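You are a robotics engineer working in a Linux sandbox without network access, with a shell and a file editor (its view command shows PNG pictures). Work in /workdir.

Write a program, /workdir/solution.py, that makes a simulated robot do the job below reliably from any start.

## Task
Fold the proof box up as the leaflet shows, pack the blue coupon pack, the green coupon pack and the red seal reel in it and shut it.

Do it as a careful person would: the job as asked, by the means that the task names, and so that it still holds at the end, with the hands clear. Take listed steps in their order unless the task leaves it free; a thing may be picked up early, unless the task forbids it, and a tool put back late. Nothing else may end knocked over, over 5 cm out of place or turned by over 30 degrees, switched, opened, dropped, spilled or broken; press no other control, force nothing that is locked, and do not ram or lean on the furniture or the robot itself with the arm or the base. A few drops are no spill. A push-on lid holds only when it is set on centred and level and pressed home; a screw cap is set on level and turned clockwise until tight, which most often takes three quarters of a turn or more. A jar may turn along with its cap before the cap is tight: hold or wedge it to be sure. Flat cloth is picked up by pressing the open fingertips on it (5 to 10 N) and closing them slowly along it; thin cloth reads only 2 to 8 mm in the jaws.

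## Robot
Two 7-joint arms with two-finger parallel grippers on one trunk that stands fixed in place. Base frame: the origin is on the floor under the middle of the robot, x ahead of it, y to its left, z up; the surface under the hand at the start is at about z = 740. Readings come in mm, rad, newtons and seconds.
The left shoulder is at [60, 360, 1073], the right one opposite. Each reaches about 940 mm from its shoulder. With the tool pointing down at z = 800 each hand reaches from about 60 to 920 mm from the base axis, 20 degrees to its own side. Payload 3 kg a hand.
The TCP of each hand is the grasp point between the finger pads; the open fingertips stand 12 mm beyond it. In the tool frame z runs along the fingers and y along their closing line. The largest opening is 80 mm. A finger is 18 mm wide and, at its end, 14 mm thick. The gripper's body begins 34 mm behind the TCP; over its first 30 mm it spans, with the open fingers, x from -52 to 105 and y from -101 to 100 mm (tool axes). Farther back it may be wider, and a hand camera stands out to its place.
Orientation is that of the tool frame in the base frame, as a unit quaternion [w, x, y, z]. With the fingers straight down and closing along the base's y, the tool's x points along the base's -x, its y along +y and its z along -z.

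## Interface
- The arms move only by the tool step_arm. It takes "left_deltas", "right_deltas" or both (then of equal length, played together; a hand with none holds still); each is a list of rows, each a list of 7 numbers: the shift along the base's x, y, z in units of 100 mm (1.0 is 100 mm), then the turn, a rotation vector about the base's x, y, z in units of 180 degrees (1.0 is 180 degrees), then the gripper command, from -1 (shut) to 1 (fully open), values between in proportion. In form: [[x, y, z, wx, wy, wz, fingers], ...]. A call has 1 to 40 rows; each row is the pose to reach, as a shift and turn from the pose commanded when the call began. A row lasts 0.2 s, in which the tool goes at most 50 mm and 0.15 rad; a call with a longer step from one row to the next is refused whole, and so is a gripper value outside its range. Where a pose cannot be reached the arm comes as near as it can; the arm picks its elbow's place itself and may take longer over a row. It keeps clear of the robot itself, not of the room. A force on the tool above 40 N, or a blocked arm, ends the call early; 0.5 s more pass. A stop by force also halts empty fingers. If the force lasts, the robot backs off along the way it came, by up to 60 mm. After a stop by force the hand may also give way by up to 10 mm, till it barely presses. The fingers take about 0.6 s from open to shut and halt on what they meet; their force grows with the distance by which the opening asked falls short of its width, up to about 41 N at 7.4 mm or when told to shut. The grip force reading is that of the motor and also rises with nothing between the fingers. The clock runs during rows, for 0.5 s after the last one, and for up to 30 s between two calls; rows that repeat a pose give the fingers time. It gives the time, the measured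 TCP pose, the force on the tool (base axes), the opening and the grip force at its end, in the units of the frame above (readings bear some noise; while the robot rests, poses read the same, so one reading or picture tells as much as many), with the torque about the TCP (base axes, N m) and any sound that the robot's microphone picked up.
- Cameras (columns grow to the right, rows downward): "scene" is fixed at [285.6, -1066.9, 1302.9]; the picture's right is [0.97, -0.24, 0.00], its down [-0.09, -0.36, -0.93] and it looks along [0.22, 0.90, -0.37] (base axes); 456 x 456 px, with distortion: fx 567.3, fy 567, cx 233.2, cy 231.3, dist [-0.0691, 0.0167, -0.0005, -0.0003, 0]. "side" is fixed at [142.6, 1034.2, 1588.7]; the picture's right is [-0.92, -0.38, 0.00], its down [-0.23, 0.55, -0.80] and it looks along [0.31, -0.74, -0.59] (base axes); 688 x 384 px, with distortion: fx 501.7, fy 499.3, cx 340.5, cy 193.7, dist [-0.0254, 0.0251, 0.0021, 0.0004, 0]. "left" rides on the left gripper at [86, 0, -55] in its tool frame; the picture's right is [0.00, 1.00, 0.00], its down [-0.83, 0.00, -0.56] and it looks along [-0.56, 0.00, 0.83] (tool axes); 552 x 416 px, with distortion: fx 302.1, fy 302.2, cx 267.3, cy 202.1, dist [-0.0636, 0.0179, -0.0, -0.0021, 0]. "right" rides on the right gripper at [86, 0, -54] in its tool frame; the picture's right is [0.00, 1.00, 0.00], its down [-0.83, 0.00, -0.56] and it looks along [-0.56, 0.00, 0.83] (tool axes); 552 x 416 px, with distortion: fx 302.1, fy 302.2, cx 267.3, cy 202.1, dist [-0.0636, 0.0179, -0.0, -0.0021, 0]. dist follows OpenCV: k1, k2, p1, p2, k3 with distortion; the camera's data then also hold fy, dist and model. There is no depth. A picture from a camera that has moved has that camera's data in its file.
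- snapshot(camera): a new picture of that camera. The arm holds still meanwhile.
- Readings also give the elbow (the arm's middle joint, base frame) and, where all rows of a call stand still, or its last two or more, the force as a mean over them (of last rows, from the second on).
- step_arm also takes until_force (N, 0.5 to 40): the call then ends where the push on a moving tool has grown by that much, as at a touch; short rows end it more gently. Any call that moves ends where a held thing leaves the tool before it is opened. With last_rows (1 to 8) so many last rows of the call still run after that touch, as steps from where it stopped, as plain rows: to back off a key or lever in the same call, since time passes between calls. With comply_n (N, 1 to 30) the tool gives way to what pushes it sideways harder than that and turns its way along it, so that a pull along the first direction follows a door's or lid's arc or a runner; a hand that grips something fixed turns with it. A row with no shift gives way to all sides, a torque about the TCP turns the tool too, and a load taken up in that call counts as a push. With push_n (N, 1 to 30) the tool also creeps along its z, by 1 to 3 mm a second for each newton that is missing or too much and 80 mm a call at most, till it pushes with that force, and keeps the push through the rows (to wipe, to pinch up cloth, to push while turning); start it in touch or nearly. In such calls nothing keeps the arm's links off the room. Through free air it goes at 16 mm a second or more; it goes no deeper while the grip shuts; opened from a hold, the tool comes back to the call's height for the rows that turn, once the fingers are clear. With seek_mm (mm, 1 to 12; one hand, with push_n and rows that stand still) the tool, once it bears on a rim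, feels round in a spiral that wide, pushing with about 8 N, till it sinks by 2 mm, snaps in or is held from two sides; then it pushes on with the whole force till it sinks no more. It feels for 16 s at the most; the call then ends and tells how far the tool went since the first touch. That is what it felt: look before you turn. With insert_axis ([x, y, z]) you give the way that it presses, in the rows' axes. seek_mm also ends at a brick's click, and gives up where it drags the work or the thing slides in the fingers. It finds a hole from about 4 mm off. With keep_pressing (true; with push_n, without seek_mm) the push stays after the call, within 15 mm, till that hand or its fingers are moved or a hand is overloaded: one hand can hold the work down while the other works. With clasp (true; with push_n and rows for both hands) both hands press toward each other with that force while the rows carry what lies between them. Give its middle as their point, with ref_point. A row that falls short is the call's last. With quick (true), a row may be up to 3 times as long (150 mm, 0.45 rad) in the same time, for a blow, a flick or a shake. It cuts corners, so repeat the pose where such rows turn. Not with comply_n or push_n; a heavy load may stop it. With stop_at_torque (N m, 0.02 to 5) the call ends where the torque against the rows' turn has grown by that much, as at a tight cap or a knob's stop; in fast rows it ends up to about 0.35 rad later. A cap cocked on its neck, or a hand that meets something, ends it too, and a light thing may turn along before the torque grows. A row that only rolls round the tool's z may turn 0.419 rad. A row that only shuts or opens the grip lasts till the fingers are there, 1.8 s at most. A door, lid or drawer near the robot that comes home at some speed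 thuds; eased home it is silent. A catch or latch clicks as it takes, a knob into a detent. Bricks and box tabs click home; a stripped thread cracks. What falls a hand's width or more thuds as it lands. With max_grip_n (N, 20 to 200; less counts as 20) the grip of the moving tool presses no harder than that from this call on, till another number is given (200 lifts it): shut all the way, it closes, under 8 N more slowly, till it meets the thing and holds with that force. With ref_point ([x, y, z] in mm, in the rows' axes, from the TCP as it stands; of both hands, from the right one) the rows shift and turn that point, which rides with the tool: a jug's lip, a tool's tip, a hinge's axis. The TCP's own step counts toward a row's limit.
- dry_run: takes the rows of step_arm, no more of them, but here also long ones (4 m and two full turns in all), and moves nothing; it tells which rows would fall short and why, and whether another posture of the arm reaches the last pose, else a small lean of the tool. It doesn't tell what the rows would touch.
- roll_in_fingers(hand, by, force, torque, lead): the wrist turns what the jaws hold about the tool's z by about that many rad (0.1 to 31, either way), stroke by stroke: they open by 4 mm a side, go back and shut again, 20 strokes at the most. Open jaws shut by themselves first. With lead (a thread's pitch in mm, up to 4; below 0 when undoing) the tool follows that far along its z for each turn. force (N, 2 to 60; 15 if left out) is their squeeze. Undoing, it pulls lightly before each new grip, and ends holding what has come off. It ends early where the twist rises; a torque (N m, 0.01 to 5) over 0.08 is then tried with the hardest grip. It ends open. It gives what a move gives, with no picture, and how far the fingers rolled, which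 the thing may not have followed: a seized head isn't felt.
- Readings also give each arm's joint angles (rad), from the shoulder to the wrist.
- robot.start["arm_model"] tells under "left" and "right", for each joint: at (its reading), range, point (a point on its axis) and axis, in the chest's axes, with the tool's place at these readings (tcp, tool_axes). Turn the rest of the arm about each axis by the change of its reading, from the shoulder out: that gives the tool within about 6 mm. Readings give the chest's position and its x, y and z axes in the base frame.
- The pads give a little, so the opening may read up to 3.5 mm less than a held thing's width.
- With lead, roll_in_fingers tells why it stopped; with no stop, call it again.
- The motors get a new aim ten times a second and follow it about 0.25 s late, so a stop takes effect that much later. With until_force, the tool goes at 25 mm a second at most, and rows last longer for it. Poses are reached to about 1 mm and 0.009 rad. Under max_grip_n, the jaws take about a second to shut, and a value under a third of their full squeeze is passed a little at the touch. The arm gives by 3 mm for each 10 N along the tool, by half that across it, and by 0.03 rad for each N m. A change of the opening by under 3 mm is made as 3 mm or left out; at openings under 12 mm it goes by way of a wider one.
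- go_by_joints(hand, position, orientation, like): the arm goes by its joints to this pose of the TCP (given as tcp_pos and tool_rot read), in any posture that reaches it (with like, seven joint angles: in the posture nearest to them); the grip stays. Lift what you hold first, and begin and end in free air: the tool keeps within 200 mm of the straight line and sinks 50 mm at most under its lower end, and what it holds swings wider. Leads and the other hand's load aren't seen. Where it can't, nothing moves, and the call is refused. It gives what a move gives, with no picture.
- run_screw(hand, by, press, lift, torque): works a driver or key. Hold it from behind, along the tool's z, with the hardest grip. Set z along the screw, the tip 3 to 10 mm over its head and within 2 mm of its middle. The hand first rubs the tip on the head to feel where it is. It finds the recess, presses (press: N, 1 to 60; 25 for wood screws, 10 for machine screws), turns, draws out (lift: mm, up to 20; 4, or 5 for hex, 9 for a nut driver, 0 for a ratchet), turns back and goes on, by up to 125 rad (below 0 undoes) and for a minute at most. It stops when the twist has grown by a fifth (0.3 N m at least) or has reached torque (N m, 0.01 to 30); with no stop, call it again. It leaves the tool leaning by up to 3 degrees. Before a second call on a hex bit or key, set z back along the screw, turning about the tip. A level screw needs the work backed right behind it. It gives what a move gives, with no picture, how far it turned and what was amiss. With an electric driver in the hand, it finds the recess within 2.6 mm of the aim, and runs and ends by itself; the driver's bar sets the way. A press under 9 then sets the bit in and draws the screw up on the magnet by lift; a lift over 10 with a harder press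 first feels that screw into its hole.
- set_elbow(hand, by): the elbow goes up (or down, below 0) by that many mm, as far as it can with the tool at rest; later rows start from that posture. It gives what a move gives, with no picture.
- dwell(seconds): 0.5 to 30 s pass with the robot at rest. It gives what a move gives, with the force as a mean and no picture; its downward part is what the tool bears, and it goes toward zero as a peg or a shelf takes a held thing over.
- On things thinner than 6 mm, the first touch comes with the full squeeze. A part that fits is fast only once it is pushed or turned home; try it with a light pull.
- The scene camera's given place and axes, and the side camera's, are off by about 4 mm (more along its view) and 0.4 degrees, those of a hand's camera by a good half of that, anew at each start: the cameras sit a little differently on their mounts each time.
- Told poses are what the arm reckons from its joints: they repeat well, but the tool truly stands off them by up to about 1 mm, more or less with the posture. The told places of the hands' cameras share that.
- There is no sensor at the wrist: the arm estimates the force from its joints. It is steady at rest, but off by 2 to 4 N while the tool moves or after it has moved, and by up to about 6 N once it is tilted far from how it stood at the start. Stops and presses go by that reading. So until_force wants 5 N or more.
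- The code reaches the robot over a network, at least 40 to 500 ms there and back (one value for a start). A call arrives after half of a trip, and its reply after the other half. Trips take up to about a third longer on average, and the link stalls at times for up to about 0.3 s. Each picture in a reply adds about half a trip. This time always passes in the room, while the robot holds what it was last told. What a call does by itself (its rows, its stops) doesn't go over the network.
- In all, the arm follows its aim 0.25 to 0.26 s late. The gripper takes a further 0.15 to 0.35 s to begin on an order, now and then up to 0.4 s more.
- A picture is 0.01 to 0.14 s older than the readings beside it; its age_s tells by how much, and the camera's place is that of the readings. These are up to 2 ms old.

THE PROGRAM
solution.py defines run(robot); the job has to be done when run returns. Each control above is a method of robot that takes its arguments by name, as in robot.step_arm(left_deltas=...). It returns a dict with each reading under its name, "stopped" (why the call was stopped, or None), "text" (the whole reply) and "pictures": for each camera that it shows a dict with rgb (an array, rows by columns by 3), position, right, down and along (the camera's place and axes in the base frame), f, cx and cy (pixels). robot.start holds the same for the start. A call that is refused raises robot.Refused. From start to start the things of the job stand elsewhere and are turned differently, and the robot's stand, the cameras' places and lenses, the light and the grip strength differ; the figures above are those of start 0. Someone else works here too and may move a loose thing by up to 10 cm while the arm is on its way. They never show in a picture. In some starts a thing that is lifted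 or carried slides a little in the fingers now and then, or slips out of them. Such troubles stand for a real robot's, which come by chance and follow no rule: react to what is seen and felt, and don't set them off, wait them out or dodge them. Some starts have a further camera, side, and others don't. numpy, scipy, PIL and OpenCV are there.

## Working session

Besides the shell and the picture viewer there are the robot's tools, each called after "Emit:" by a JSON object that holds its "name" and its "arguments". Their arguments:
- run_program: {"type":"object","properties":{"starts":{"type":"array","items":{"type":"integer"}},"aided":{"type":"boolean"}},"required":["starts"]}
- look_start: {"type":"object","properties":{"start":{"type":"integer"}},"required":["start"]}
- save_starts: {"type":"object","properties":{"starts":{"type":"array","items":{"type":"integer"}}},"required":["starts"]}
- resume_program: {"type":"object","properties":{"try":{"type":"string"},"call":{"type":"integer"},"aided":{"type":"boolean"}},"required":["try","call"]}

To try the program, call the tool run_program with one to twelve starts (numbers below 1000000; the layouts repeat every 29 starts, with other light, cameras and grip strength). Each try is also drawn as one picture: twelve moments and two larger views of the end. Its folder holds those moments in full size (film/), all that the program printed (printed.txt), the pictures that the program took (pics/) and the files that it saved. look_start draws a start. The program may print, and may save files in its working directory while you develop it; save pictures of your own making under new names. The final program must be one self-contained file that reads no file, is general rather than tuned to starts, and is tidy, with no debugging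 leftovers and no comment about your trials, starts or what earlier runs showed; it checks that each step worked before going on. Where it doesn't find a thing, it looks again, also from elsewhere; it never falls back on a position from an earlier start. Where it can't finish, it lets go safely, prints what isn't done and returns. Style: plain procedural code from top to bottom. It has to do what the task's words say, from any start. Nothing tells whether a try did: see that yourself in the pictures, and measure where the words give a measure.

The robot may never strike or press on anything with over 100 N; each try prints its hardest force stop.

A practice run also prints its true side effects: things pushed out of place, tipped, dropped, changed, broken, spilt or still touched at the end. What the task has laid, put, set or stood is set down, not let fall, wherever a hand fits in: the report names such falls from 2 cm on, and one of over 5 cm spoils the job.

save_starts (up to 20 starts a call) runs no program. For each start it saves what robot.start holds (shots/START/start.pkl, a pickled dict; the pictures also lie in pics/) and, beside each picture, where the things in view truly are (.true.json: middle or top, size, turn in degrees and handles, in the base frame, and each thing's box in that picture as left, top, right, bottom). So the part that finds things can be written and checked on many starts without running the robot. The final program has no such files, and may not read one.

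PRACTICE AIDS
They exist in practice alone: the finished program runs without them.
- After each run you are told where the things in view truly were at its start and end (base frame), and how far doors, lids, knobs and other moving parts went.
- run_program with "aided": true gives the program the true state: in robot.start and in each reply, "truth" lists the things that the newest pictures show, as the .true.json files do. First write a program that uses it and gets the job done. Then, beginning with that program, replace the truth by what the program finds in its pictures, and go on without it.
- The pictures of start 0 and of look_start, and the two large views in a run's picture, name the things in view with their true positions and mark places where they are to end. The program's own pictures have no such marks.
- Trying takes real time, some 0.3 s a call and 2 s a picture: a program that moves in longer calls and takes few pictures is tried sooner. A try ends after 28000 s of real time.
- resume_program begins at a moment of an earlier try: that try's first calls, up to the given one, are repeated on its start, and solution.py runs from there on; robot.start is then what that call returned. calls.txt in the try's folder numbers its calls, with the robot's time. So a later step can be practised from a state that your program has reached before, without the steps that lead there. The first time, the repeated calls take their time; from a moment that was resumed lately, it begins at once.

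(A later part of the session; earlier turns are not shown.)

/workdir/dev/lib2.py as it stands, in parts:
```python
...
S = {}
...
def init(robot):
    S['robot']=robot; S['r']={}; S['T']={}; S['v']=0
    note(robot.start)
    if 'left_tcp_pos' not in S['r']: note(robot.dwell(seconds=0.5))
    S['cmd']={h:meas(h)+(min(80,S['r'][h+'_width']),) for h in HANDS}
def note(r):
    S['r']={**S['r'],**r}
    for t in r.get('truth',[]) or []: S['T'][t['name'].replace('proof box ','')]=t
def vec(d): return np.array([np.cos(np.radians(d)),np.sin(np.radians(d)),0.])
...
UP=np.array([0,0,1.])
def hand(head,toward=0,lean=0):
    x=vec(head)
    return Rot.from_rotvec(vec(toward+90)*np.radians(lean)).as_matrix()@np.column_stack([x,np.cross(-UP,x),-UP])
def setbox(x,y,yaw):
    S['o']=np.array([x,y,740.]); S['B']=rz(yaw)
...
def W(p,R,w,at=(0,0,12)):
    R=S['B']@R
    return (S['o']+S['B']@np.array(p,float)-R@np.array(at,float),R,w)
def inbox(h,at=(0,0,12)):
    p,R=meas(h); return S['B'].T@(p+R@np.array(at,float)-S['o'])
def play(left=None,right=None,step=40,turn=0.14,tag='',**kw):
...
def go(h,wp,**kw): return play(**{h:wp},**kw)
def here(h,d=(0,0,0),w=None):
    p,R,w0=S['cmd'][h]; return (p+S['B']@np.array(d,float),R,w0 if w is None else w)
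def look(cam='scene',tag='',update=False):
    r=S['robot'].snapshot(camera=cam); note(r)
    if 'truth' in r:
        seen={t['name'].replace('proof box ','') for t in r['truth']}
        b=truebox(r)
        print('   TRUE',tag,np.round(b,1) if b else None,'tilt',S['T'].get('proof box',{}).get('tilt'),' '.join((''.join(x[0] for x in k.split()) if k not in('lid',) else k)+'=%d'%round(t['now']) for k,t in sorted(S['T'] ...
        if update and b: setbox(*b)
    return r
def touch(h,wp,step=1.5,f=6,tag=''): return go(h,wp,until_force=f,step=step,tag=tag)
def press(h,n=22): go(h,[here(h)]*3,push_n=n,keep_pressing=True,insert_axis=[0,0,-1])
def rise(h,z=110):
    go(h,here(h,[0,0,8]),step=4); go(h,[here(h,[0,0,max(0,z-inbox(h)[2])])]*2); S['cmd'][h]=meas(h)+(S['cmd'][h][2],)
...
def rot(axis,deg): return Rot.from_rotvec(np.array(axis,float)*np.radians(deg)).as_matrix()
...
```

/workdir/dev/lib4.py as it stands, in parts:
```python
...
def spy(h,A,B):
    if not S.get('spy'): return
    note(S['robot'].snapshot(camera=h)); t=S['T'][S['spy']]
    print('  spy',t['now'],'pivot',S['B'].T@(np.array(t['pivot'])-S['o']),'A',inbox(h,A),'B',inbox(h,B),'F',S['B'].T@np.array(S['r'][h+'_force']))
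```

```bash
cd /workdir; cat dev/lib4.py; echo ------; cat dev/lib5.py; echo ------; cat dev/e4.py; echo -----; cat dev/e2_front.py
```

```text
def crack(h,holder,H,out,Lp,head,top=55,z0=110,w=60,side=1,curl=0,force=10):
    n=vec(out); t=vec(out+90)*side; H=np.array([*H,0.]); R0=hand(head,out,0.5); half=w/2+14
    fx=-9 if vec(head)@n>0 else 9; fy=half*np.sign(R0[:,1]@t); A=(fx,fy,12); B=(fx,-fy,12)
    skew=np.degrees(5/(2*half)); pre=force/1.8
    def P(r,z,yaw=skew,drop=0,at=A):
        R=rot(n*side,np.degrees(np.arcsin(drop/(2*half))))@rot(UP*side,yaw)@R0
        return W(H+n*r+UP*z+t*(half if at is A else -half),R,w,at)
    go(h,[P(Lp+7,z0),P(Lp+7,12)]); go(h,P(Lp+7,4,drop=-1),step=4)
    touch(h,P(Lp+7,-5,drop=-1)); z=inbox(h,A)[2]+0.4
    go(h,P(Lp+6,z,drop=-1)); f0=np.array(S['r'][h+'_force'])
    def F(): return (S['r'][h+'_force']-f0)@S['B']@n
    press(holder)
    r=Lp-3; fs=[]
    for k in range(4):
        go(h,P(r,z,drop=-1),step=2); fs.append(F())
        if F()>force-1.5 or k==3: break
        r-=min(3.5,(force-F())/1.8)
    e=r+pre
    def reach(dz): return e-Lp+np.sqrt((Lp-pre)**2-dz*dz)
    for dz in (2,4.5,8,12):
        go(h,P(reach(dz),z+dz,drop=dz-3),step=2); fs.append(F()); spy(h,A,B)
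    r=reach(12)
    go(h,[P(r,z+12,skew/2,9),P(r,z+12,0,9)]); fs.append(F()); spy(h,A,B)
    go(h,[P(r,z+3,-skew/2,9,B),P(r+1,z+3,-skew,9,B)]); fs.append(F()); spy(h,A,B)
    print('crack z %.1f e %.1f'%(z,e-Lp),np.round(fs))
    way=[]; a0=np.degrees(12/Lp)
    for a in np.linspace(a0,top,9)[1:]:
        k=min(1,(a-a0)/25); rr=Lp-4*(1-k)-curl*a/top
        way.append(P(e-Lp+rr*np.cos(np.radians(a)),z+Lp*np.sin(np.radians(a))-9+2*k,-skew,9,B))
    for i in range(0,8,2): go(h,way[i:i+2],step=8); spy(h,A,B)
    if S.get('peek'): look(h,'held')
    go(h,here(h,n*(Lp*(1-np.cos(np.radians(top)))+12)+UP*5),step=10)
def push(h,H,out,Lp,head,top,lean=8,wait=6,z0=110):
    n=vec(out); H=np.array([*H,0]); d=hand(head).T@-n; at=(9*d[0],14*d[1],12)
    def P(u,z,l=lean): return W(H+n*u+UP*z,hand(head,out,l),0,at)
    go(h,[P(Lp+10,z0),P(Lp+10,20)]); go(h,P(Lp+8,4),step=8)
    way=[P(Lp*np.cos(a)+1.5*np.sin(a),max(4,Lp*np.sin(a)-10)) for a in np.radians(np.arange(15,91,12.5))]
    r=Lp-9
    for a in np.radians(np.linspace(100,top,9)):
        way.append(P(r*np.cos(a)+1.5*np.sin(a),1.5+r*np.sin(a)-1.5*np.cos(a),lean/2))
    go(h,way,step=8,tag='push')
    if wait: note(S['robot'].dwell(seconds=wait))
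    if S.get('peek'): look(h,'held')
    go(h,way[-2:4:-1]+[P(Lp*.6,Lp*.8)],step=12); go(h,here(h,n*10+UP*30))
def roll(h,X=0,head=180,z0=110):
    def P(yin,z,w,lean=0):
        R=hand(head,270,lean); return W([X,yin,z],R,w,(0,w/2*np.sign(R[1,1]),12))
    go(h,[P(-220,z0,0,15),P(-220,25,0,15)]); go(h,P(-215,10,0,15),step=8)
    way=[]
    for a in range(10,91,8):
        c,s=np.cos(np.radians(a)),np.sin(np.radians(a))
        way.append(P(-86.5-100*c-1.5*s-14,max(10,100*s-13),0,15*min(1,(90-a)/30)))
    go(h,way,tag='up')
    if S.get('peek'): look(h,'up')
    def K(a,r):
        c,s=np.cos(np.radians(a)),np.sin(np.radians(a)); t=np.radians(a/2)
        return -86.5+6.8*np.sin(t)+r*s-1.5*c,49.5+6.8*np.cos(t)+r*c+1.5*s
    way=[P(K(a,32+a/8)[0]-14,K(a,32+a/8)[1],0) for a in range(10,91,10)]
    go(h,way,tag='over')
    if S.get('peek'): look(h,'over')
    y,z=K(90,31)
    go(h,[P(y,z,w) for w in (15,30,45,56,56,56,56)])
    way=[]
    for a,g,r in ((100,16,32),(110,12,33),(120,8,34),(130,5,35),(140,3,37),(148,2,39),(154,2,41),(158,2,42)):
        y,z=K(a,r); way.append(P(y,z,y+88+g))
    k=0
    for i in range(8):
        r=go(h,way[k:],until_force=16,step=4,tag='down')
        if S.get('peek'): look(h,'down')
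        if not r['stopped']: break
        z=inbox(h)[2]; k=max(0,int(np.sum([p[0][2]-752>z for p in way]))-1)
        go(h,here(h,UP*3))
def latch(h,X=0,head=180):
    def Q(y,z,w): return W([X,y,z],hand(head),w)
    y0=inbox(h)[1]; w0=S['cmd'][h][2]
    go(h,[Q(y0+(-83-y0)*t,10,w0*(1-t)+6*t) for t in (.25,.5,.75,1)]+[Q(-83,10,0)]*2,tag='pinch')
    look(h,'pinch')
    touch(h,Q(-83,2,0),f=25,tag='palm'); look(h,'palm')
def drag(h,y,head,pose,depth=4):
    R=hand(head); go(h,[W([0,y,110],R,80),W([0,y,14],R,80)]); go(h,W([0,y,7],R,80),step=4); touch(h,W([0,y,-3],R,80)); z=inbox(h)[2]-depth
    go(h,W([0,y,z],R,80),step=2,tag='pressed')
    a=np.array([*S['o'][:2],np.degrees(np.arctan2(S['B'][1,0],S['B'][0,0]))]); way=[]
    for t in np.linspace(0,1,7)[1:]:
        setbox(*(a+(np.array(pose)-a)*t)); way.append(W([0,y,z],R,80))
    go(h,way[:3],step=8,turn=0.05,tag='half'); go(h,way[3:],step=8,turn=0.05,tag='dragged'); rise(h)
def spy(h,A,B):
    if not S.get('spy'): return
    note(S['robot'].snapshot(camera=h)); t=S['T'][S['spy']]
    print('  spy',t['now'],'pivot',S['B'].T@(np.array(t['pivot'])-S['o']),'A',inbox(h,A),'B',inbox(h,B),'F',S['B'].T@np.array(S['r'][h+'_force']))
------
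def hold(h,x,y,head,toward,lean,w=80,z=110):
    R=hand(head,toward,lean); at=(9*np.round(vec(head)@vec(toward)) if lean else 0,0,12)
    go(h,[W([x,y,z],R,w,at),W([x,y,14],R,w,at)]); go(h,W([x,y,7],R,w,at),step=4); touch(h,W([x,y,-3],R,w,at)); press(h)
def fold(h,holder,H,out,Lp,head,top,lean=28,z0=110,w=60,side=1,force=10,wait=6,lift=15):
    n=vec(out); t=vec(out+90)*side; H=np.array([*H,0.]); R0=hand(head,out,0.5); half=w/2+14
    fx=-9 if vec(head)@n>0 else 9; fy=half*np.sign(R0[:,1]@t); A=(fx,fy,12); B=(fx,-fy,12)
    skew=np.degrees(5/(2*half)); pre=force/1.8
    def P(r,z,yaw=skew,drop=0,at=A,l=0):
        R=rot(vec(out+90),l)@rot(n*side,np.degrees(np.arcsin(drop/(2*half))))@rot(UP*side,yaw)@R0
        return W(H+n*r+UP*z+t*(half if at is A else -half),R,w,at)
    go(h,[P(Lp+7,z0),P(Lp+7,12)]); go(h,P(Lp+7,4,drop=-1),step=4)
    touch(h,P(Lp+7,-5,drop=-1)); z=inbox(h,A)[2]+0.4
    go(h,P(Lp+6,z,drop=-1)); f0=np.array(S['r'][h+'_force'])
    def F(): return (S['r'][h+'_force']-f0)@S['B']@n
    press(holder)
    r=Lp-3; fs=[]
    for k in range(4):
        go(h,P(r,z,drop=-1),step=2); fs.append(F())
        if F()>force-1.5 or k==3: break
        r-=min(3.5,(force-F())/1.8)
    e=r+pre-Lp
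    def reach(dz): return e+np.sqrt((Lp-pre)**2-(0.85*dz)**2)
    for dz in (2,4.5,8,11.5,lift):
        go(h,P(reach(dz),z+dz,drop=dz-3),step=2); fs.append(F())
    spy(h,A,B); r=reach(lift); d=lift-3
    go(h,[P(r,z+lift,skew/2,d),P(r,z+lift,0,d)]); fs.append(F())
    go(h,[P(r,z+3,-skew/2,d,B),P(r+.5,z+3,-skew,d,B)]); fs.append(F()); spy(h,A,B)
    print('crack z %.1f e %.1f'%(z,e),np.round(fs))
    way=[]; a0=np.degrees(np.arcsin(12.5/Lp))
    for a in np.linspace(a0,90,11)[1:]:
        k=min(1,(a-a0)/(70-a0)); c,s=np.cos(np.radians(a)),np.sin(np.radians(a))
        way.append(P(e+(Lp-5+4*k)*c+1.5*s*k,z+Lp*s-9.5,-skew*(1-k),d*(1-k),B,5*k))
    go(h,way[:4],step=6); spy(h,A,B)
    r=Lp-9
    for a in np.linspace(100,top,9):
        c,s=np.cos(np.radians(a)),np.sin(np.radians(a))
        way.append(P(e/2+r*c+1.5*s,z+1+r*s-1.5*c,0,0,B,5+(lean-5)*min(1,(a-90)/45)))
    go(h,way[4:],step=8,tag='push')
    if wait: note(S['robot'].dwell(seconds=wait))
    if S.get('peek'): look(h,'held')
    go(h,way[-2:8:-1]+[P(Lp*.6,Lp*.8,0,0,B,5),P(Lp*.6+10,z0,0,0,B,0)],step=12)
------
def run(robot):
    init(robot); setbox(514,-60.4,1.0); S['peek']=1
    L,F='left','right'
    R=hand(180)
    rise(L); play(left=W([140,330,130],R,60),right=W([-100,50,130],R,80))
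    hold(F,-45,215,180,180,20); S['spy']='right lid wing'
    fold(L,F,(87,228),0,40,180,160); look(L,update=True); rise(F)
    go(F,W([-150,200,110],R,60))
    hold(L,35,245,180,0,15); S['spy']='left lid wing'
    fold(F,L,(-87,226),180,40,180,160); look(F,update=True); rise(L)
    print(S['r']['left_elbow'],S['r']['right_elbow'])
    go(L,W([0,380,130],hand(90),60)); go(F,W([-50,100,130],hand(270),80))
    hold(F,0,180,270,270,15); S['spy']='lid flap'
    fold(L,F,(0,297.7),90,38.8,90,174,lean=22); look(L,update=True); rise(F); look('scene')
-----
def run(robot):
    init(robot); setbox(510,-61,0.75); S['peek']=0
    L,F='left','right'
    play(left=W([0,150,150],hand(220),80),right=W([-150,0,130],hand(180),60))
    hold(L,0,35,270,90,40)
    crack(F,L,(-91.5,0),180,48,180,side=-1); look(F,update=True)
    go(F,[here(F,UP*80),W([-120,-130,120],hand(180),60),W([150,-130,120],hand(180),60)])
    crack(F,L,(91.5,0),0,48,180); look(F,update=True)
    go(F,here(F,UP*80)); rise(L)
    hold(L,0,180,270,90,40); S['peek']=1
    push(F,(91.5,45),0,48,180,154,wait=10); look(F,update=True); rise(F)
    push(F,(-91.5,45),180,48,180,154,wait=30); look(F,update=True); rise(F); S['peek']=0
    rise(L); hold(L,0,205,270,90,40)
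    go(F,W([-60,0,130],hand(270),0)); look(F,update=True)
    for sx,sy in ((-1,1),(1,1),(1,-1),(-1,-1)):
        ear(F,sx,sy,270,top=152 if sy>0 else 143); rise(F)
    look(F,update=True)
    rise(L); go(F,W([0,-230,130],hand(270),0)); go(L,W([0,100,130],hand(180),0)); hold(L,0,30,180,90,8,w=0)
    look(L,update=True)
    crack(F,L,(0,-86.5),270,103.8,270,top=60,curl=4,w=80,force=8); look(F); rise(F); rise(L)
    go(L,W([0,215,120],hand(220),80)); hold(L,0,215,270,90,40); look(L,update=True); S['peek']=1
    roll(F); latch(F)
    go(F,[here(F,w=30)]*3); look(F); rise(F); look(F)
```

View /workdir/dev/b.png

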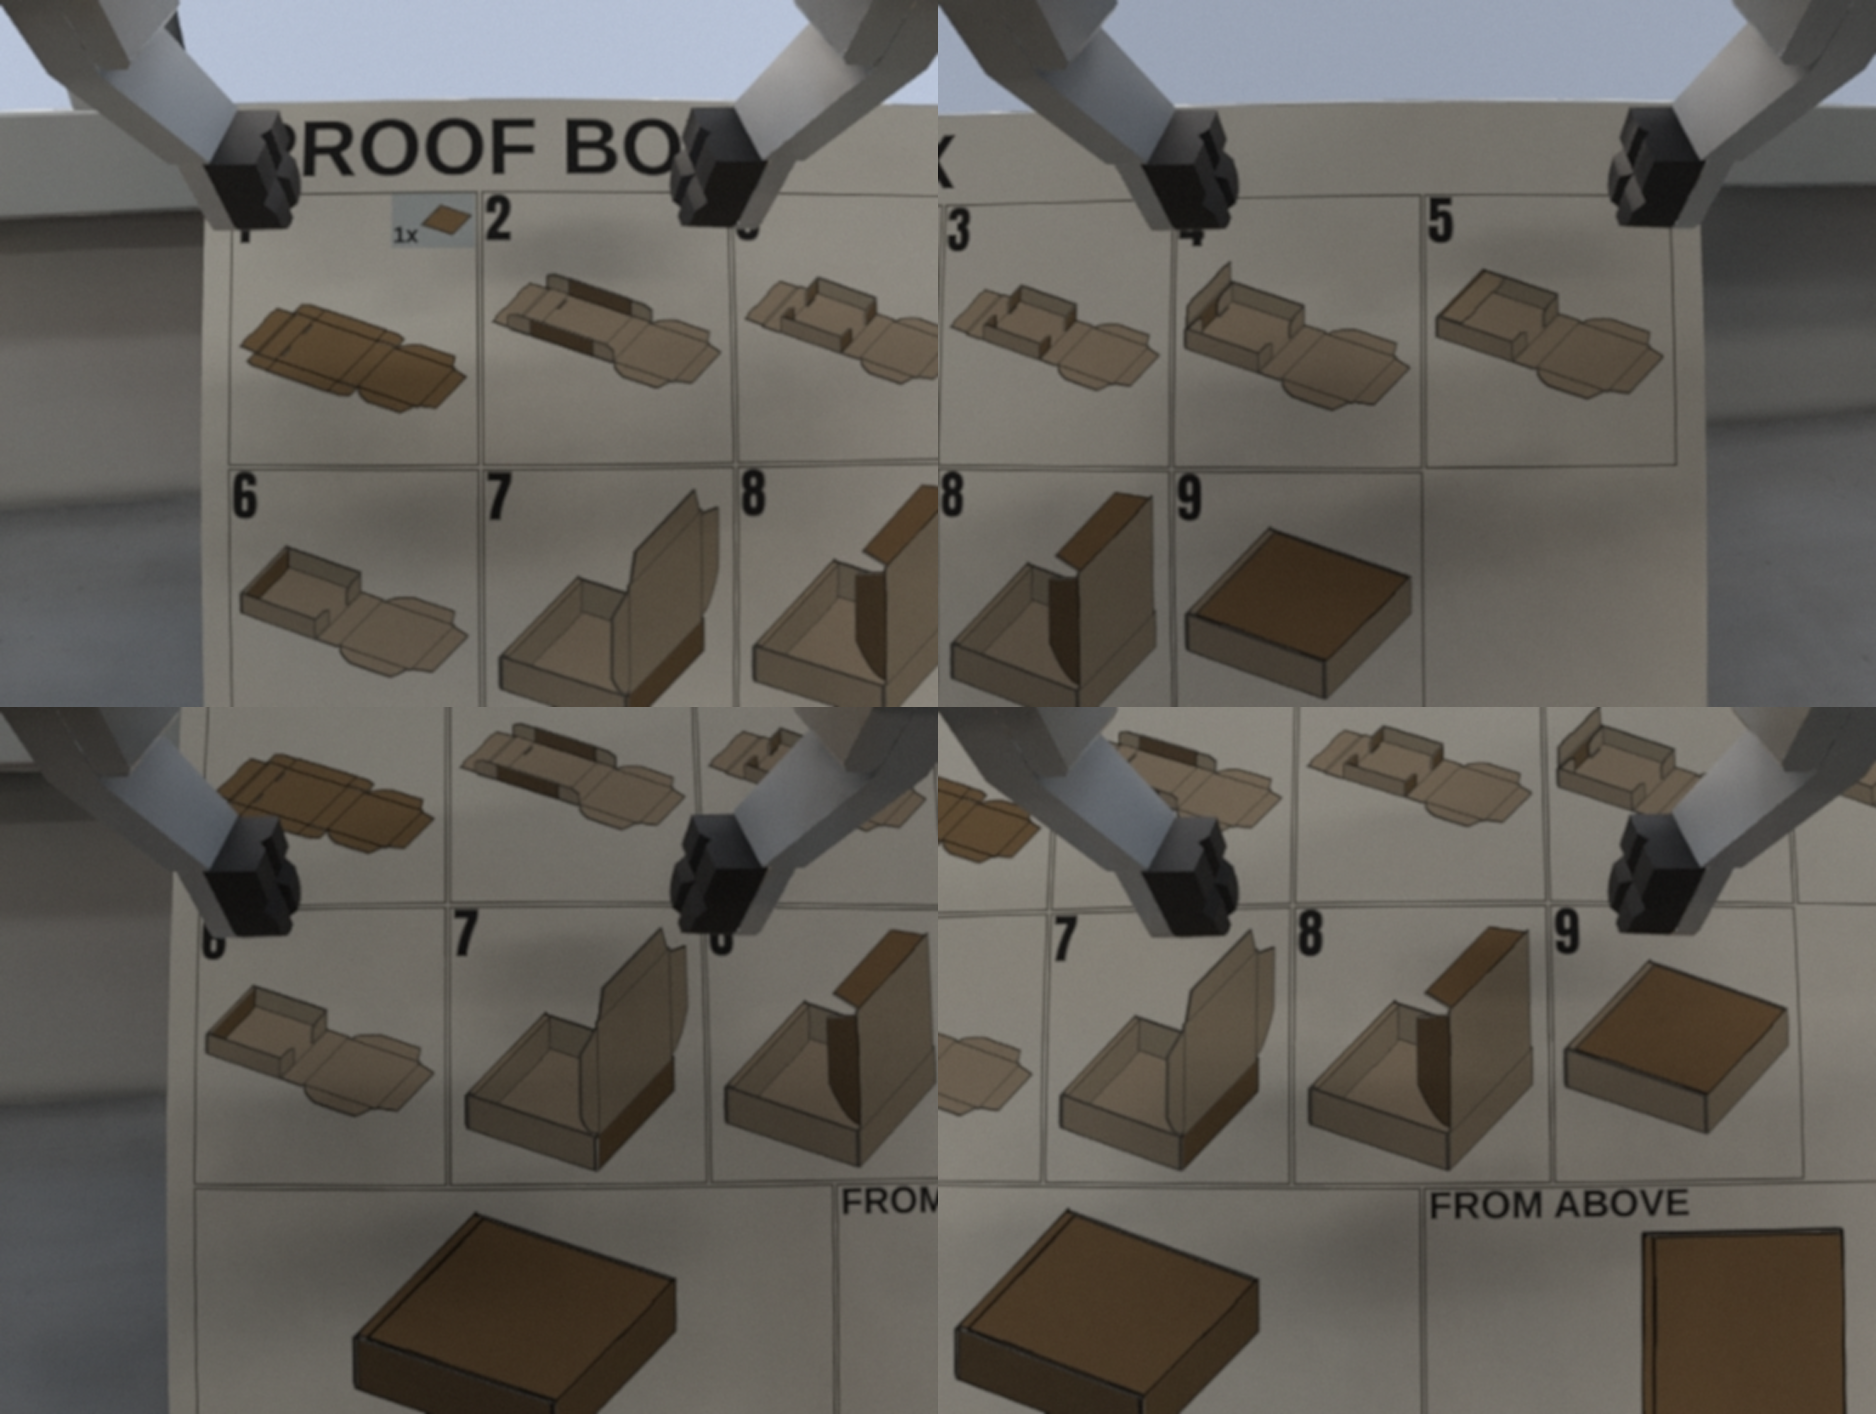

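View /workdir/dev/c.png

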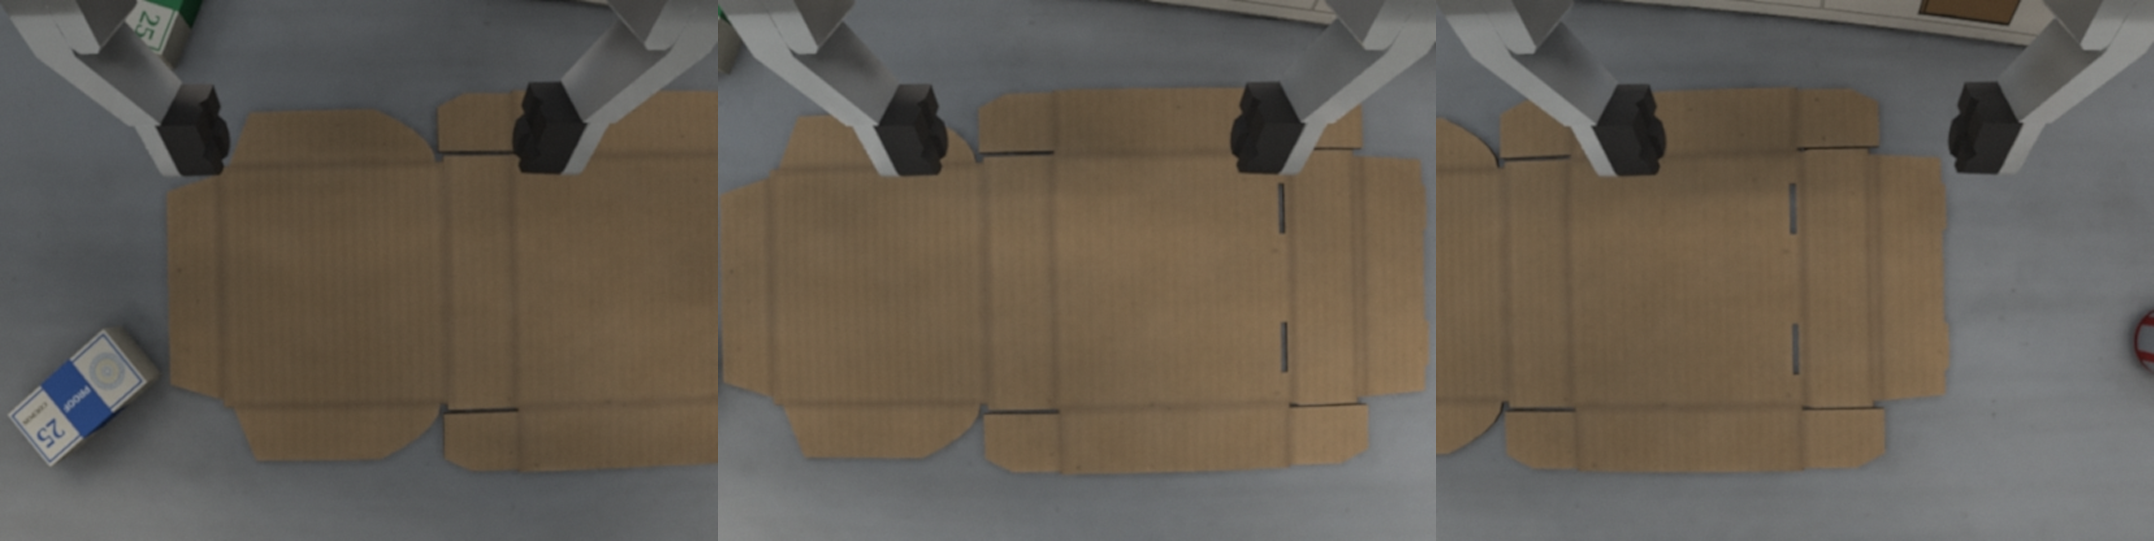

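```bash
cd /workdir; cat dev/mont.py dev/cam.py dev/lay.py dev/top.py; python3 dev/lay.py; cat runs/043_start22/printed.txt | tail -40; ls runs/043_start22 runs/043_start22/pics | head -40
```

```text
import sys,glob,cv2,numpy as np,os
# usage: mont.py run cols scale pattern-or-indices...
run=sys.argv[1]
d=sorted(glob.glob('runs/*'))[-1] if run=='last' else glob.glob(f'runs/{int(run):03d}_*')[0]
cols=int(sys.argv[2]); sc=float(sys.argv[3])
allf=sorted(f for f in glob.glob(d+'/pics/*.png') if not os.path.basename(f).startswith('000'))
fs=[]
for a in sys.argv[4:]:
    if ':' in a:
        i,j=a.split(':'); fs+=allf[int(i) if i else None:int(j) if j else None]
    elif a.lstrip('-').isdigit(): fs.append(allf[int(a)])
    else: fs+=sorted(glob.glob(d+'/'+a))
ims=[]
for f in fs:
    im=cv2.imread(f)
    if 'left' in f or 'right' in f: im=im[::-1,::-1]
    im=np.clip(im*min(2.0,125/max(1,np.median(im))),0,255).astype(np.uint8)
    im=cv2.resize(im,None,fx=sc,fy=sc,interpolation=cv2.INTER_CUBIC if sc>1 else cv2.INTER_AREA)
    cv2.putText(im,os.path.basename(f)[:-4],(4,16),0,0.55,(0,255,255),2); ims.append(im)
H=max(i.shape[0] for i in ims); Wd=max(i.shape[1] for i in ims)
rows=(len(ims)+cols-1)//cols
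o=np.zeros((rows*H,cols*Wd,3),np.uint8)
for k,i in enumerate(ims): o[k//cols*H:k//cols*H+i.shape[0],k%cols*Wd:k%cols*Wd+i.shape[1]]=i
cv2.imwrite('dev/a.png',o); print(d,o.shape,len(allf))
import numpy as np,cv2,json
def load(path):
    c=json.load(open(path+'.json'))
    c={k:(np.array(v) if isinstance(v,list) else v) for k,v in c.items()}
    c['rgb']=cv2.imread(path+'.png')[:,:,::-1].copy()
    return c
def project(c,P):
    P=np.asarray(P,float); d=P-c['position']
    z=d@c['along']; x=d@c['right']/z; y=d@c['down']/z
    k1,k2,p1,p2,k3=c['dist']; r2=x*x+y*y; g=1+k1*r2+k2*r2*r2+k3*r2**3
    xd=x*g+2*p1*x*y+p2*(r2+2*x*x); yd=y*g+p1*(r2+2*y*y)+2*p2*x*y
    return np.stack([c['f']*xd+c['cx'],c['fy']*yd+c['cy']],-1)
def rectify(c,o,ex,ey,xr,yr,s):
    xs=np.arange(xr[0],xr[1],1/s); ys=np.arange(yr[0],yr[1],1/s)
    P=np.array(o)+xs[None,:,None]*np.array(ex)+ys[:,None,None]*np.array(ey)
    uv=project(c,P).astype(np.float32)
    return cv2.remap(c['rgb'],uv[...,0],uv[...,1],cv2.INTER_CUBIC)
import json,glob,numpy as np,pickle
def truth(s):
    T={}
    for f in glob.glob(f'shots/{s}/pics/*.true.json'):
        for t in json.load(open(f))['things']: T[t['name']]=t
    return T
if __name__=='__main__':
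  for s in range(29):
    T=truth(s)
    b=T['proof box']; a=np.radians(b['yaw']); c=np.array(b['centre'][:2])
    R=np.array([[np.cos(a),-np.sin(a)],[np.sin(a),np.cos(a)]])
    f=lambda p:(R.T@(np.array(p[:2])-c)).round().astype(int).tolist()
    o=[s,c.astype(int).tolist(),int(b['yaw'])]
    for n in ('leaflet','blue coupon pack','green coupon pack','red seal reel'):
        o.append(n[0]+str(f(T[n]['centre'])+([int((T[n]['yaw']-b['yaw']+(90 if n=='leaflet' else 0)+90)%180-90)] if n[0]!='r' else [])) if n in T else '-')
    print(*o,[n for n in T if not n.startswith(('proof','leaflet','blue c','green c','red s'))])
import sys; sys.path.insert(0,'dev')
from cam import *; from lay import truth
import os
ims=[]
ss=[int(a) for a in sys.argv[1:]] or range(29)
for s in ss:
    c=load(f'shots/{s}/pics/000_scene')
    im=rectify(c,(1100,750,740),(0,-1,0),(-1,0,0),(0,1500),(0,1000),0.24).copy()
    for x in (300,400,500): cv2.line(im,(0,int((1100-x)*.24)),(14,int((1100-x)*.24)),(255,255,0),1); cv2.line(im,(346,int((1100-x)*.24)),(360,int((1100-x)*.24)),(255,255,0),1)
    cv2.putText(im,str(s),(3,16),0,0.55,(255,0,0),2); ims.append(im)
while len(ims)%5: ims.append(ims[0]*0)
cv2.imwrite('dev/a.png',np.vstack([np.hstack(ims[i:i+5]) for i in range(0,len(ims),5)])[:,:,::-1])
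0 [574, 46] -25 - b[-239, 256, 82] g[-7, 377, -20] r[89, -290] []
1 [389, 32] 3 l[368, 4, -12] b[-44, 440, 43] g[259, 284, 6] r[164, -367] []
2 [470, -186] -17 - b[-150, 429, -86] g[-158, 578, -20] r[192, -225] []
3 [687, -70] 11 - b[1, 556, -84] g[184, 413, 57] r[-144, -229] []
4 [588, -153] 26 - b[128, 364, -48] g[407, 263, -69] r[-207, -347] []
5 [540, -49] -14 - b[-152, 345, -40] g[-21, 422, 79] r[127, -279] []
6 [540, 8] 28 - b[128, 353, 45] g[324, 149, 87] r[-48, -356] []
7 [498, -153] 30 l[335, -144, -24] b[199, 422, -63] g[393, 257, 87] r[-102, -264] []
8 [451, -193] -6 - b[149, 386, -5] g[4, 515, 54] r[-104, -238] []
9 [449, -12] -20 - b[191, 442, 32] g[-67, 368, 12] r[161, -204] []
10 [547, 122] -171 - b[48, -289, 67] g[-97, -259, -29] r[83, 426] []
11 [628, -116] 0 - b[-134, 430, -9] g[-4, 538, -74] r[-102, -243] []
12 [548, -133] 24 - b[177, 426, -14] g[398, 252, 16] r[-145, -358] []
13 [529, 58] -32 l[349, 67, 29] b[-205, 280, 72] g[-42, 429, 72] r[166, -220] []
14 [497, -33] -29 - b[-223, 368, -31] g[-85, 461, 58] r[98, -244] []
15 [541, -58] 2 - b[-19, 388, -39] g[203, 349, 70] r[-80, -260] []
16 [607, -224] -13 l[239, 188, 8] b[-30, 488, 67] g[-229, 444, 75] r[-152, -228] []
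17 [546, -36] 39 - b[212, 369, 81] g[435, 291, 9] r[-112, -224] []
18 [629, -157] -7 - b[-17, 488, -89] g[87, 463, 59] r[158, -187] []
19 [505, -220] -15 l[273, 261, 12] b[-175, 421, 56] g[-24, 467, -74] r[202, -248] []
20 [483, -173] 23 - b[229, 373, 32] g[90, 397, 53] r[-189, -169] []
21 [426, -175] -9 - b[-93, 424, 85] g[111, 483, -46] r[163, -220] []
22 [510, -61] 1 l[284, -118, -8] b[-73, 397, -51] g[218, 337, -21] r[-54, -358] []
23 [379, -131] -10 l[252, 314, 17] b[-122, 453, 58] g[-155, 590, 76] r[146, -190] []
24 [457, -14] 3 - b[6, 477, 35] g[152, 463, 72] r[-1, -280] []
25 [434, -100] -10 l[316, 170, 17] b[-159, 508, 0] g[84, 472, 11] r[174, -279] []
26 [654, -23] 2 - b[7, 413, 61] g[115, 387, -59] r[-68, -321] []
27 [614, -26] 50 - b[347, 132, -6] g[315, 388, -58] r[-262, -199] []
28 [550, -106] 20 l[232, -169, -7] b[36, 394, 10] g[76, 494, -29] r[-159, -234] []
  spy 0.2 pivot [ 86.8 216.9   1. ] A [132.5 271.1   0.5] B [138.1 183.3   1.3] F [ 0.8 -0.3 -0.5]
  spy 0.2 pivot [ 86.8 216.9   1. ] A [133.5 271.8   0.8] B [138.5 184.    1.5] F [1.1 0.6 0.8]
  spy 0.3 pivot [ 86.8 216.9   1. ] A [125.9 272.    0.9] B [130.4 184.1   1.6] F [ 6.6 -0.2 -0.5]
  spy 0.4 pivot [ 86.8 217.9   1. ] A [125.3 272.7   0.8] B [129.4 184.8   1.7] F [ 9.2  0.9 -0.7]
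  spy 1.0 pivot [ 86.8 217.9   1. ] A [125.2 272.8   1.3] B [129.2 184.9   2.2] F [11.5  1.1 -1.1]
  spy 3.3 pivot [ 86.8 217.9   1. ] A [125.1 273.1   2.9] B [129.  185.2   3.8] F [11.7  0.3 -1. ]
  spy 6.1 pivot [ 85.8 217.9   1. ] A [124.5 273.5   5.3] B [128.3 185.6   4.2] F [ 9.8  1.6 -3.7]
  spy 10.3 pivot [ 85.8 218.9   1. ] A [124.  273.9   8.7] B [127.5 186.1   4.1] F [10.9  0.7 -5.2]
  spy 12.4 pivot [ 85.8 218.9   1. ] A [122.7 273.6  12.1] B [126.9 186.1   4. ] F [ 9.   1.8 -3.5]
  spy 0.0 pivot [ 85.8 218.9   1. ] A [118.6 271.6  15.6] B [123.3 184.6   3.5] F [ 1.4 -0.4 -2.1]
runs/043_start22:
calls.txt
film
film.png
pics
printed.txt
solution.py

runs/043_start22/pics:
201_right.json
201_right.png
213_left.json
213_left.png
216_left.json
216_left.png
218_left.json
218_left.png
220_left.json
220_left.png
222_left.json
222_left.png
224_left.json
224_left.png
226_left.json
226_left.png
228_left.json
228_left.png
230_left.json
230_left.png
232_left.json
232_left.png
```

```bash
cd /workdir; cat > dev/lib5.py <<'EOF'
def hold(h,x,y,head,toward,lean,w=80,z=110):
    R=hand(head,toward,lean); at=(9*np.round(vec(head)@vec(toward)) if lean else 0,0,12)
    go(h,[W([x,y,z],R,w,at),W([x,y,14],R,w,at)]); go(h,W([x,y,7],R,w,at),step=4); touch(h,W([x,y,-3],R,w,at)); press(h)
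def fold(h,holder,H,out,Lp,head,top,lean=28,z0=80,w=46,side=1,force=10,wait=6,lift=7.5):
    n=vec(out); t=vec(out+90)*side; H=np.array([*H,0.]); R0=hand(head,out,0.5); half=w/2+14
    fx=-9 if vec(head)@n>0 else 9; fy=half*np.sign(R0[:,1]@t); A=(fx,fy,12); B=(fx,-fy,12)
    skew=np.degrees(5/(2*half)); pre=force/1.8
    def P(r,z,yaw=skew,drop=0,at=A,l=0):
        R=rot(vec(out+90),l)@rot(n*side,np.degrees(np.arcsin(drop/(2*half))))@rot(UP*side,yaw)@R0
        return W(H+n*r+UP*z+t*(half if at is A else -half),R,w,at)
    go(h,[P(Lp+7,z0),P(Lp+7,12)]); go(h,P(Lp+7,4,drop=-1),step=4)
    touch(h,P(Lp+7,-5,drop=-1)); z=inbox(h,A)[2]+0.4
    go(h,P(Lp+6,z,drop=-1)); f0=np.array(S['r'][h+'_force'])
    def F(): return (S['r'][h+'_force']-f0)@S['B']@n
    press(holder)
    r=Lp-3; fs=[]
    for k in range(4):
        go(h,P(r,z,drop=-1),step=2); fs.append(F())
        if F()>force-1.5 or k==3: break
        r-=min(3.5,(force-F())/1.8)
    e=r+pre-Lp
    def reach(dz): return e+np.sqrt((Lp-pre)**2-(0.85*dz)**2)
    for dz in (2,4.5,lift):
        go(h,P(reach(dz),z+dz,drop=dz-1.2),step=2); fs.append(F())
    spy(h,A,B); r=reach(lift); d=lift-1.2
    go(h,[P(r,z+lift,skew/2,d),P(r,z+lift,0,d)]); fs.append(F())
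    go(h,[P(r,z+1.2,-skew/2,d,B),P(r,z+1.2,-skew,d,B)]); fs.append(F()); spy(h,A,B)
    way=[]; a0=np.degrees(np.arcsin((lift-1)/Lp))
    for a in [a0+4,a0+9,a0+15,a0+22,40,48,56,64,72,81,90]:
        k=np.clip((a-25)/45,0,1); c,s=np.cos(np.radians(a)),np.sin(np.radians(a))
        way.append(P(e+(Lp-pre*(1-k))*c+1.5*s,z+Lp*s-(lift-2.2)*(1-k)-9.5*k,-skew*(1-k),d*(1-k),B,5*k))
    for p in way[:4]: go(h,p,step=3); fs.append(F()); spy(h,A,B)
    print('crack z %.1f e %.1f'%(z,e),np.round(fs))
    r=Lp-9
    for a in np.linspace(100,top,9):
        c,s=np.cos(np.radians(a)),np.sin(np.radians(a))
        way.append(P(e/2+r*c+1.5*s,z+1+r*s-1.5*c,0,0,B,5+(lean-5)*min(1,(a-90)/45)))
    go(h,way[4:],step=8,tag='push')
    if wait: note(S['robot'].dwell(seconds=wait))
    if S.get('peek'): look(h,'held')
    go(h,way[-2:9:-1]+[P(Lp*.6,Lp*.8,0,0,B,5),P(Lp*.6+10,z0,0,0,B,0)],step=12)
def shift(h,pose,head=180):
    R=hand(head)
    go(h,[W([0,-83,90],R,50),W([0,-83,20],R,50)]); go(h,[here(h,w=0)]*3,max_grip_n=25,tag='grip')
    setbox(*pose); go(h,[W([0,-83,21],R,0)]*2,step=20,tag='shift'); go(h,[here(h,w=50)]*3,max_grip_n=200); go(h,here(h,UP*70))
EOF
cat > dev/e4.py <<'EOF'
def run(robot):
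    init(robot); setbox(514,-60.4,1.0); S['peek']=1
    L,F='left','right'
    R=hand(180)
    rise(L); go(L,W([100,330,130],R,60)); go(F,W([0,-83,130],R,50))
    shift(F,(510,-215,0)); look(F,update=True)
    play(left=W([140,300,130],R,46),right=W([-100,150,130],R,80))
    hold(F,-45,222,180,180,20); S['spy']='right lid wing'
    fold(L,F,(87,228),0,40,180,160); look(L,update=True); rise(F,80)
    go(F,W([-150,200,80],R,46))
    hold(L,45,232,180,0,20,z=80); S['spy']='left lid wing'
    print(S['r']['left_elbow'],S['r']['right_elbow'])
    fold(F,L,(-87,228),180,40,180,160); look(F,update=True); rise(L)
    print(S['r']['left_elbow'],S['r']['right_elbow'])
    go(L,W([0,380,130],hand(90),60)); go(F,W([-50,100,130],hand(270),80))
    hold(F,0,200,270,270,15); S['spy']='lid flap'
    fold(L,F,(0,297.7),90,38.8,90,172,lean=22); look(L,update=True); rise(F); look('scene')
EOF
cat dev/lib2.py dev/lib4.py dev/lib5.py dev/e4.py > solution.py
```

```text
(no output)
```

Emit:
{"name": "resume_program", "arguments": {"try": "runs/036_start22", "call": 166, "aided": true}}

```text
start 22: the program ran to its end; ended at 441 s after 115 calls; force stops 0; side effects: none; picture: runs/044_start22/film.png
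truly, at the start (base frame, mm): proof box middle [510.0, -61.0, 741.0], turned 1.0 degrees; blue coupon pack middle [430.0, 335.0, 750.0], turned 130.0 degrees; proof box inside top [510.0, -59.0, 743.0], turned 1.0 degrees; green coupon pack middle [722.0, 280.0, 750.0], turned 160.0 degrees; red seal reel middle [462.0, -420.0, 751.0], turned 150.0 degrees; leaflet middle [796.0, -174.0, 873.0], turned -97.0 degrees; proof box right front ear middle [627.0, -172.0, 741.0], turned to -0.0 degrees (shut 90.0, open 0.0); proof box inner wall middle [512.0, -226.0, 741.0], turned to 0.0 degrees (shut 90.0, open 0.0); proof box wall top middle [512.0, -199.0, 741.0], turned to -0.0 degrees (shut 90.0, open 0.0); proof box front wall middle [511.0, -172.0, 741.0], turned to -0.0 degrees (shut 90.0, open 0.0); proof box lid flap middle [506.0, 256.0, 741.0], turned to 0.0 degrees (shut 90.0, open 0.0); proof box lid middle [507.0, 155.0, 741.0], turned to 0.0 degrees (shut 90.0, open 0.0); proof box right side middle [626.0, -60.0, 741.0], turned to 0.0 degrees (shut 90.0, open 0.0); proof box left lid wing middle [402.0, 157.0, 741.0], turned to 0.0 degrees (shut 90.0, open 0.0); proof box left front ear middle [396.0, -175.0, 741.0], turned to -0.0 degrees (shut 90.0, open 0.0); proof box right lid wing middle [613.0, 160.0, 741.0], turned to 0.0 degrees (shut 90.0, open 0.0)
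truly, at the end (base frame, mm): proof box middle [513.0, -214.0, 742.0], turned 0.0 degrees; blue coupon pack middle [430.0, 335.0, 750.0], turned 130.0 degrees; proof box inside top [513.0, -212.0, 743.0], turned 0.0 degrees; green coupon pack middle [722.0, 280.0, 750.0], turned 160.0 degrees; red seal reel middle [462.0, -420.0, 751.0], turned 150.0 degrees; proof box lid flap middle [511.0, 79.0, 761.0], turned to 102.0 degrees (shut 90.0, open 0.0); proof box lid middle [512.0, 2.0, 741.0], turned to 0.0 degrees (shut 90.0, open 0.0); proof box right lid wing middle [599.0, 6.0, 760.0], turned to 89.6 degrees (shut 90.0, open 0.0); proof box left lid wing middle [424.0, 5.0, 760.0], turned to 89.2 degrees (shut 90.0, open 0.0); proof box back wall middle [512.0, -103.0, 742.0], turned to -0.1 degrees (shut 90.0, open 0.0); proof box right back ear middle [577.0, -129.0, 766.0], turned to 87.3 degrees (shut 90.0, open 0.0); proof box left back ear middle [447.0, -130.0, 766.0], turned to 87.7 degrees (shut 90.0, open 0.0); proof box right side middle [604.0, -214.0, 766.0], turned to 89.1 degrees (shut 90.0, open 0.0); proof box left side middle [421.0, -214.0, 766.0], turned to 89.5 degrees (shut 90.0, open 0.0); proof box wall top middle [513.0, -298.0, 790.0], turned to 88.8 degrees (shut 90.0, open 0.0); proof box inner wall middle [513.0, -294.0, 766.0], turned to 90.4 degrees (shut 90.0, open 0.0)
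truly, parts that move: proof box right front ear turns from 90 (shut) to 0 (open) degrees: -0 at the start, -0 to -0 on the way, -0 at the end; proof box inner wall turns from 90 (shut) to 0 (open) degrees: 0 at the start, 0 to 90.5 on the way, 90.4 at the end; proof box wall top turns from 90 (shut) to 0 (open) degrees: -0 at the start, -0 to 90.1 on the way, 88.8 at the end; proof box front wall turns from 90 (shut) to 0 (open) degrees: -0 at the start, -0 to 89.5 on the way, 89.4 at the end; proof box lid flap turns from 90 (shut) to 0 (open) degrees: 0 at the start, 0 to 172 on the way, 102 at the end; proof box lid turns from 90 (shut) to 0 (open) degrees: 0 at the start, 0 to 0.1 on the way, 0 at the end; proof box right side turns from 90 (shut) to 0 (open) degrees: 0 at the start, 0 to 89.2 on the way, 89.1 at the end; proof box left lid wing turns from 90 (shut) to 0 (open) degrees: 0 at the start, 0 to 151.5 on the way, 89.2 at the end
 218.2   1. ] A [124.4 266.2  20.6] B [120.9 192.5  14.9] F [ 9.  -0.  -4.4]
crack z 0.8 e -0.3 [5. 9. 9. 7. 7. 9. 7. 7. 7. 6. 6.]
[338] push l tip [ 67.4 227.6  12.9] err [ 1.3 -0.4  3.4] rot 0.1 F [ 2.4 -0.5  9.1] w 45.9 
   TRUE held [ 509.6 -213.4    0.3] tilt 0 iw=90 lbe=88 ls=90 rbe=87 rlw=152 rs=89
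   TRUE  [ 509.6 -213.4    0.3] tilt 0 iw=90 lbe=88 ls=90 rbe=87 rlw=90 rs=89
[326.1, 259.0, 1232.9] [240.0, -327.9, 1344.0]
  spy 8.0 pivot [-81.5 215.9   1. ] A [-119.9  190.2    7.2] B [-124.4  263.8    1.1] F [-7.5  0.  -4.6]
  spy 7.4 pivot [-81.5 215.9   1. ] A [-123.8  191.5    6.8] B [-119.5  265.1    0.7] F [-5.7 -0.9 -3. ]
  spy 10.2 pivot [-81.5 215.9   2. ] A [-123.3  191.3    9.1] B [-119.   265.     2.9] F [-7.2 -0.1 -3.3]
  spy 15.7 pivot [-81.5 215.9   2. ] A [-122.6  191.6   12.8] B [-118.3  265.3    6.6] F [-6.  -0.4 -3.8]
  spy 21.0 pivot [-81.5 215.9   2. ] A [-121.5  191.3   16.4] B [-117.2  264.9   10.2] F [-5.6  1.4 -3.9]
  spy 27.0 pivot [-80.5 215.9   1. ] A [-120.   191.6   19.7] B [-115.7  265.2   14. ] F [-6.2  1.7 -2.7]
crack z 0.8 e -4.5 [ 1.  5.  8. 10. 11.  9.  7. 10.  5.  6.  5.  5.  5.]
[382] push r tip [-62.8 228.6  13.2] err [1.2 0.5 3.6] rot 0.5 F [-0.4  1.3  6.4] w 46.4 
   TRUE held [ 514.8 -213.8    0.1] tilt 0 iw=90 lbe=88 llw=152 ls=90 rbe=87 rlw=90 rs=89
   TRUE  [ 514.8 -213.8    0.1] tilt 0 iw=90 lbe=88 llw=89 ls=90 rbe=87 rlw=90 rs=89
[290.8, 274.0, 1287.0] [170.2, -234.0, 1353.1]
  spy 8.2 pivot [ -3.4 297.8   1. ] A [-36.7 336.1   7.6] B [ 36.9 340.9   1.4] F [ 3.1  7.9 -3.5]
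  spy 7.8 pivot [ -3.4 297.8   1. ] A [-36.2 340.4   6.8] B [ 37.4 336.1   0.6] F [-0.2  6.5 -1.7]
  spy 11.0 pivot [ -3.4 297.8   1. ] A [-36.2 340.1   9.2] B [ 37.4 335.9   2.8] F [ 1.1  5.5 -4.6]
  spy 15.3 pivot [ -3.4 297.8   1. ] A [-36.3 339.5  12. ] B [ 37.3 335.2   5.6] F [ 1.9  5.5 -4.6]
  spy 22.1 pivot [ -3.4 297.8   1. ] A [-36.2 338.4  16.4] B [ 37.4 334.1  10. ] F [ 2.9  7.7 -3.3]
  spy 26.5 pivot [ -3.4 297.8   1. ] A [-36.1 336.6  19. ] B [ 37.6 332.9  13.2] F [-0.3  4.7 -3.3]
crack z 0.6 e 2.6 [ 9.  9.  7.  8. 10.  7.  6.  6.  8.  5.]
[427] push l tip [  0.7 277.7   7.7] err [ 0.7 -0.3  4. ] rot 0.3 F [-1.7  2.2  9.7] w 45.8 
   TRUE held [ 512.6 -213.8    0.3] tilt 0 iw=90 lbe=88 llw=89 ls=90 lf=172 rbe=87 rlw=90 rs=89 wt=89
   TRUE  [ 512.5 -213.8    0.1] tilt 0 iw=90 lbe=88 llw=89 ls=90 lf=102 rbe=87 rlw=90 rs=89 wt=89
   TRUE  [ 512.6 -213.8    0.3] tilt 0 iw=90 lbe=88 llw=89 ls=90 lf=102 rbe=87 rlw=90 rs=89 wt=89
```

```bash
cd /workdir
tail -3 runs/044_start22/calls.txt | cut -c1-150; python3 dev/mont.py 44 2 1.2 -1 -2 -3 -10
```

```text
279 439.0 s step_arm
280 440.4 s step_arm
281 440.4 s snapshot
runs/044_start22 (1094, 1324, 3) 27
```

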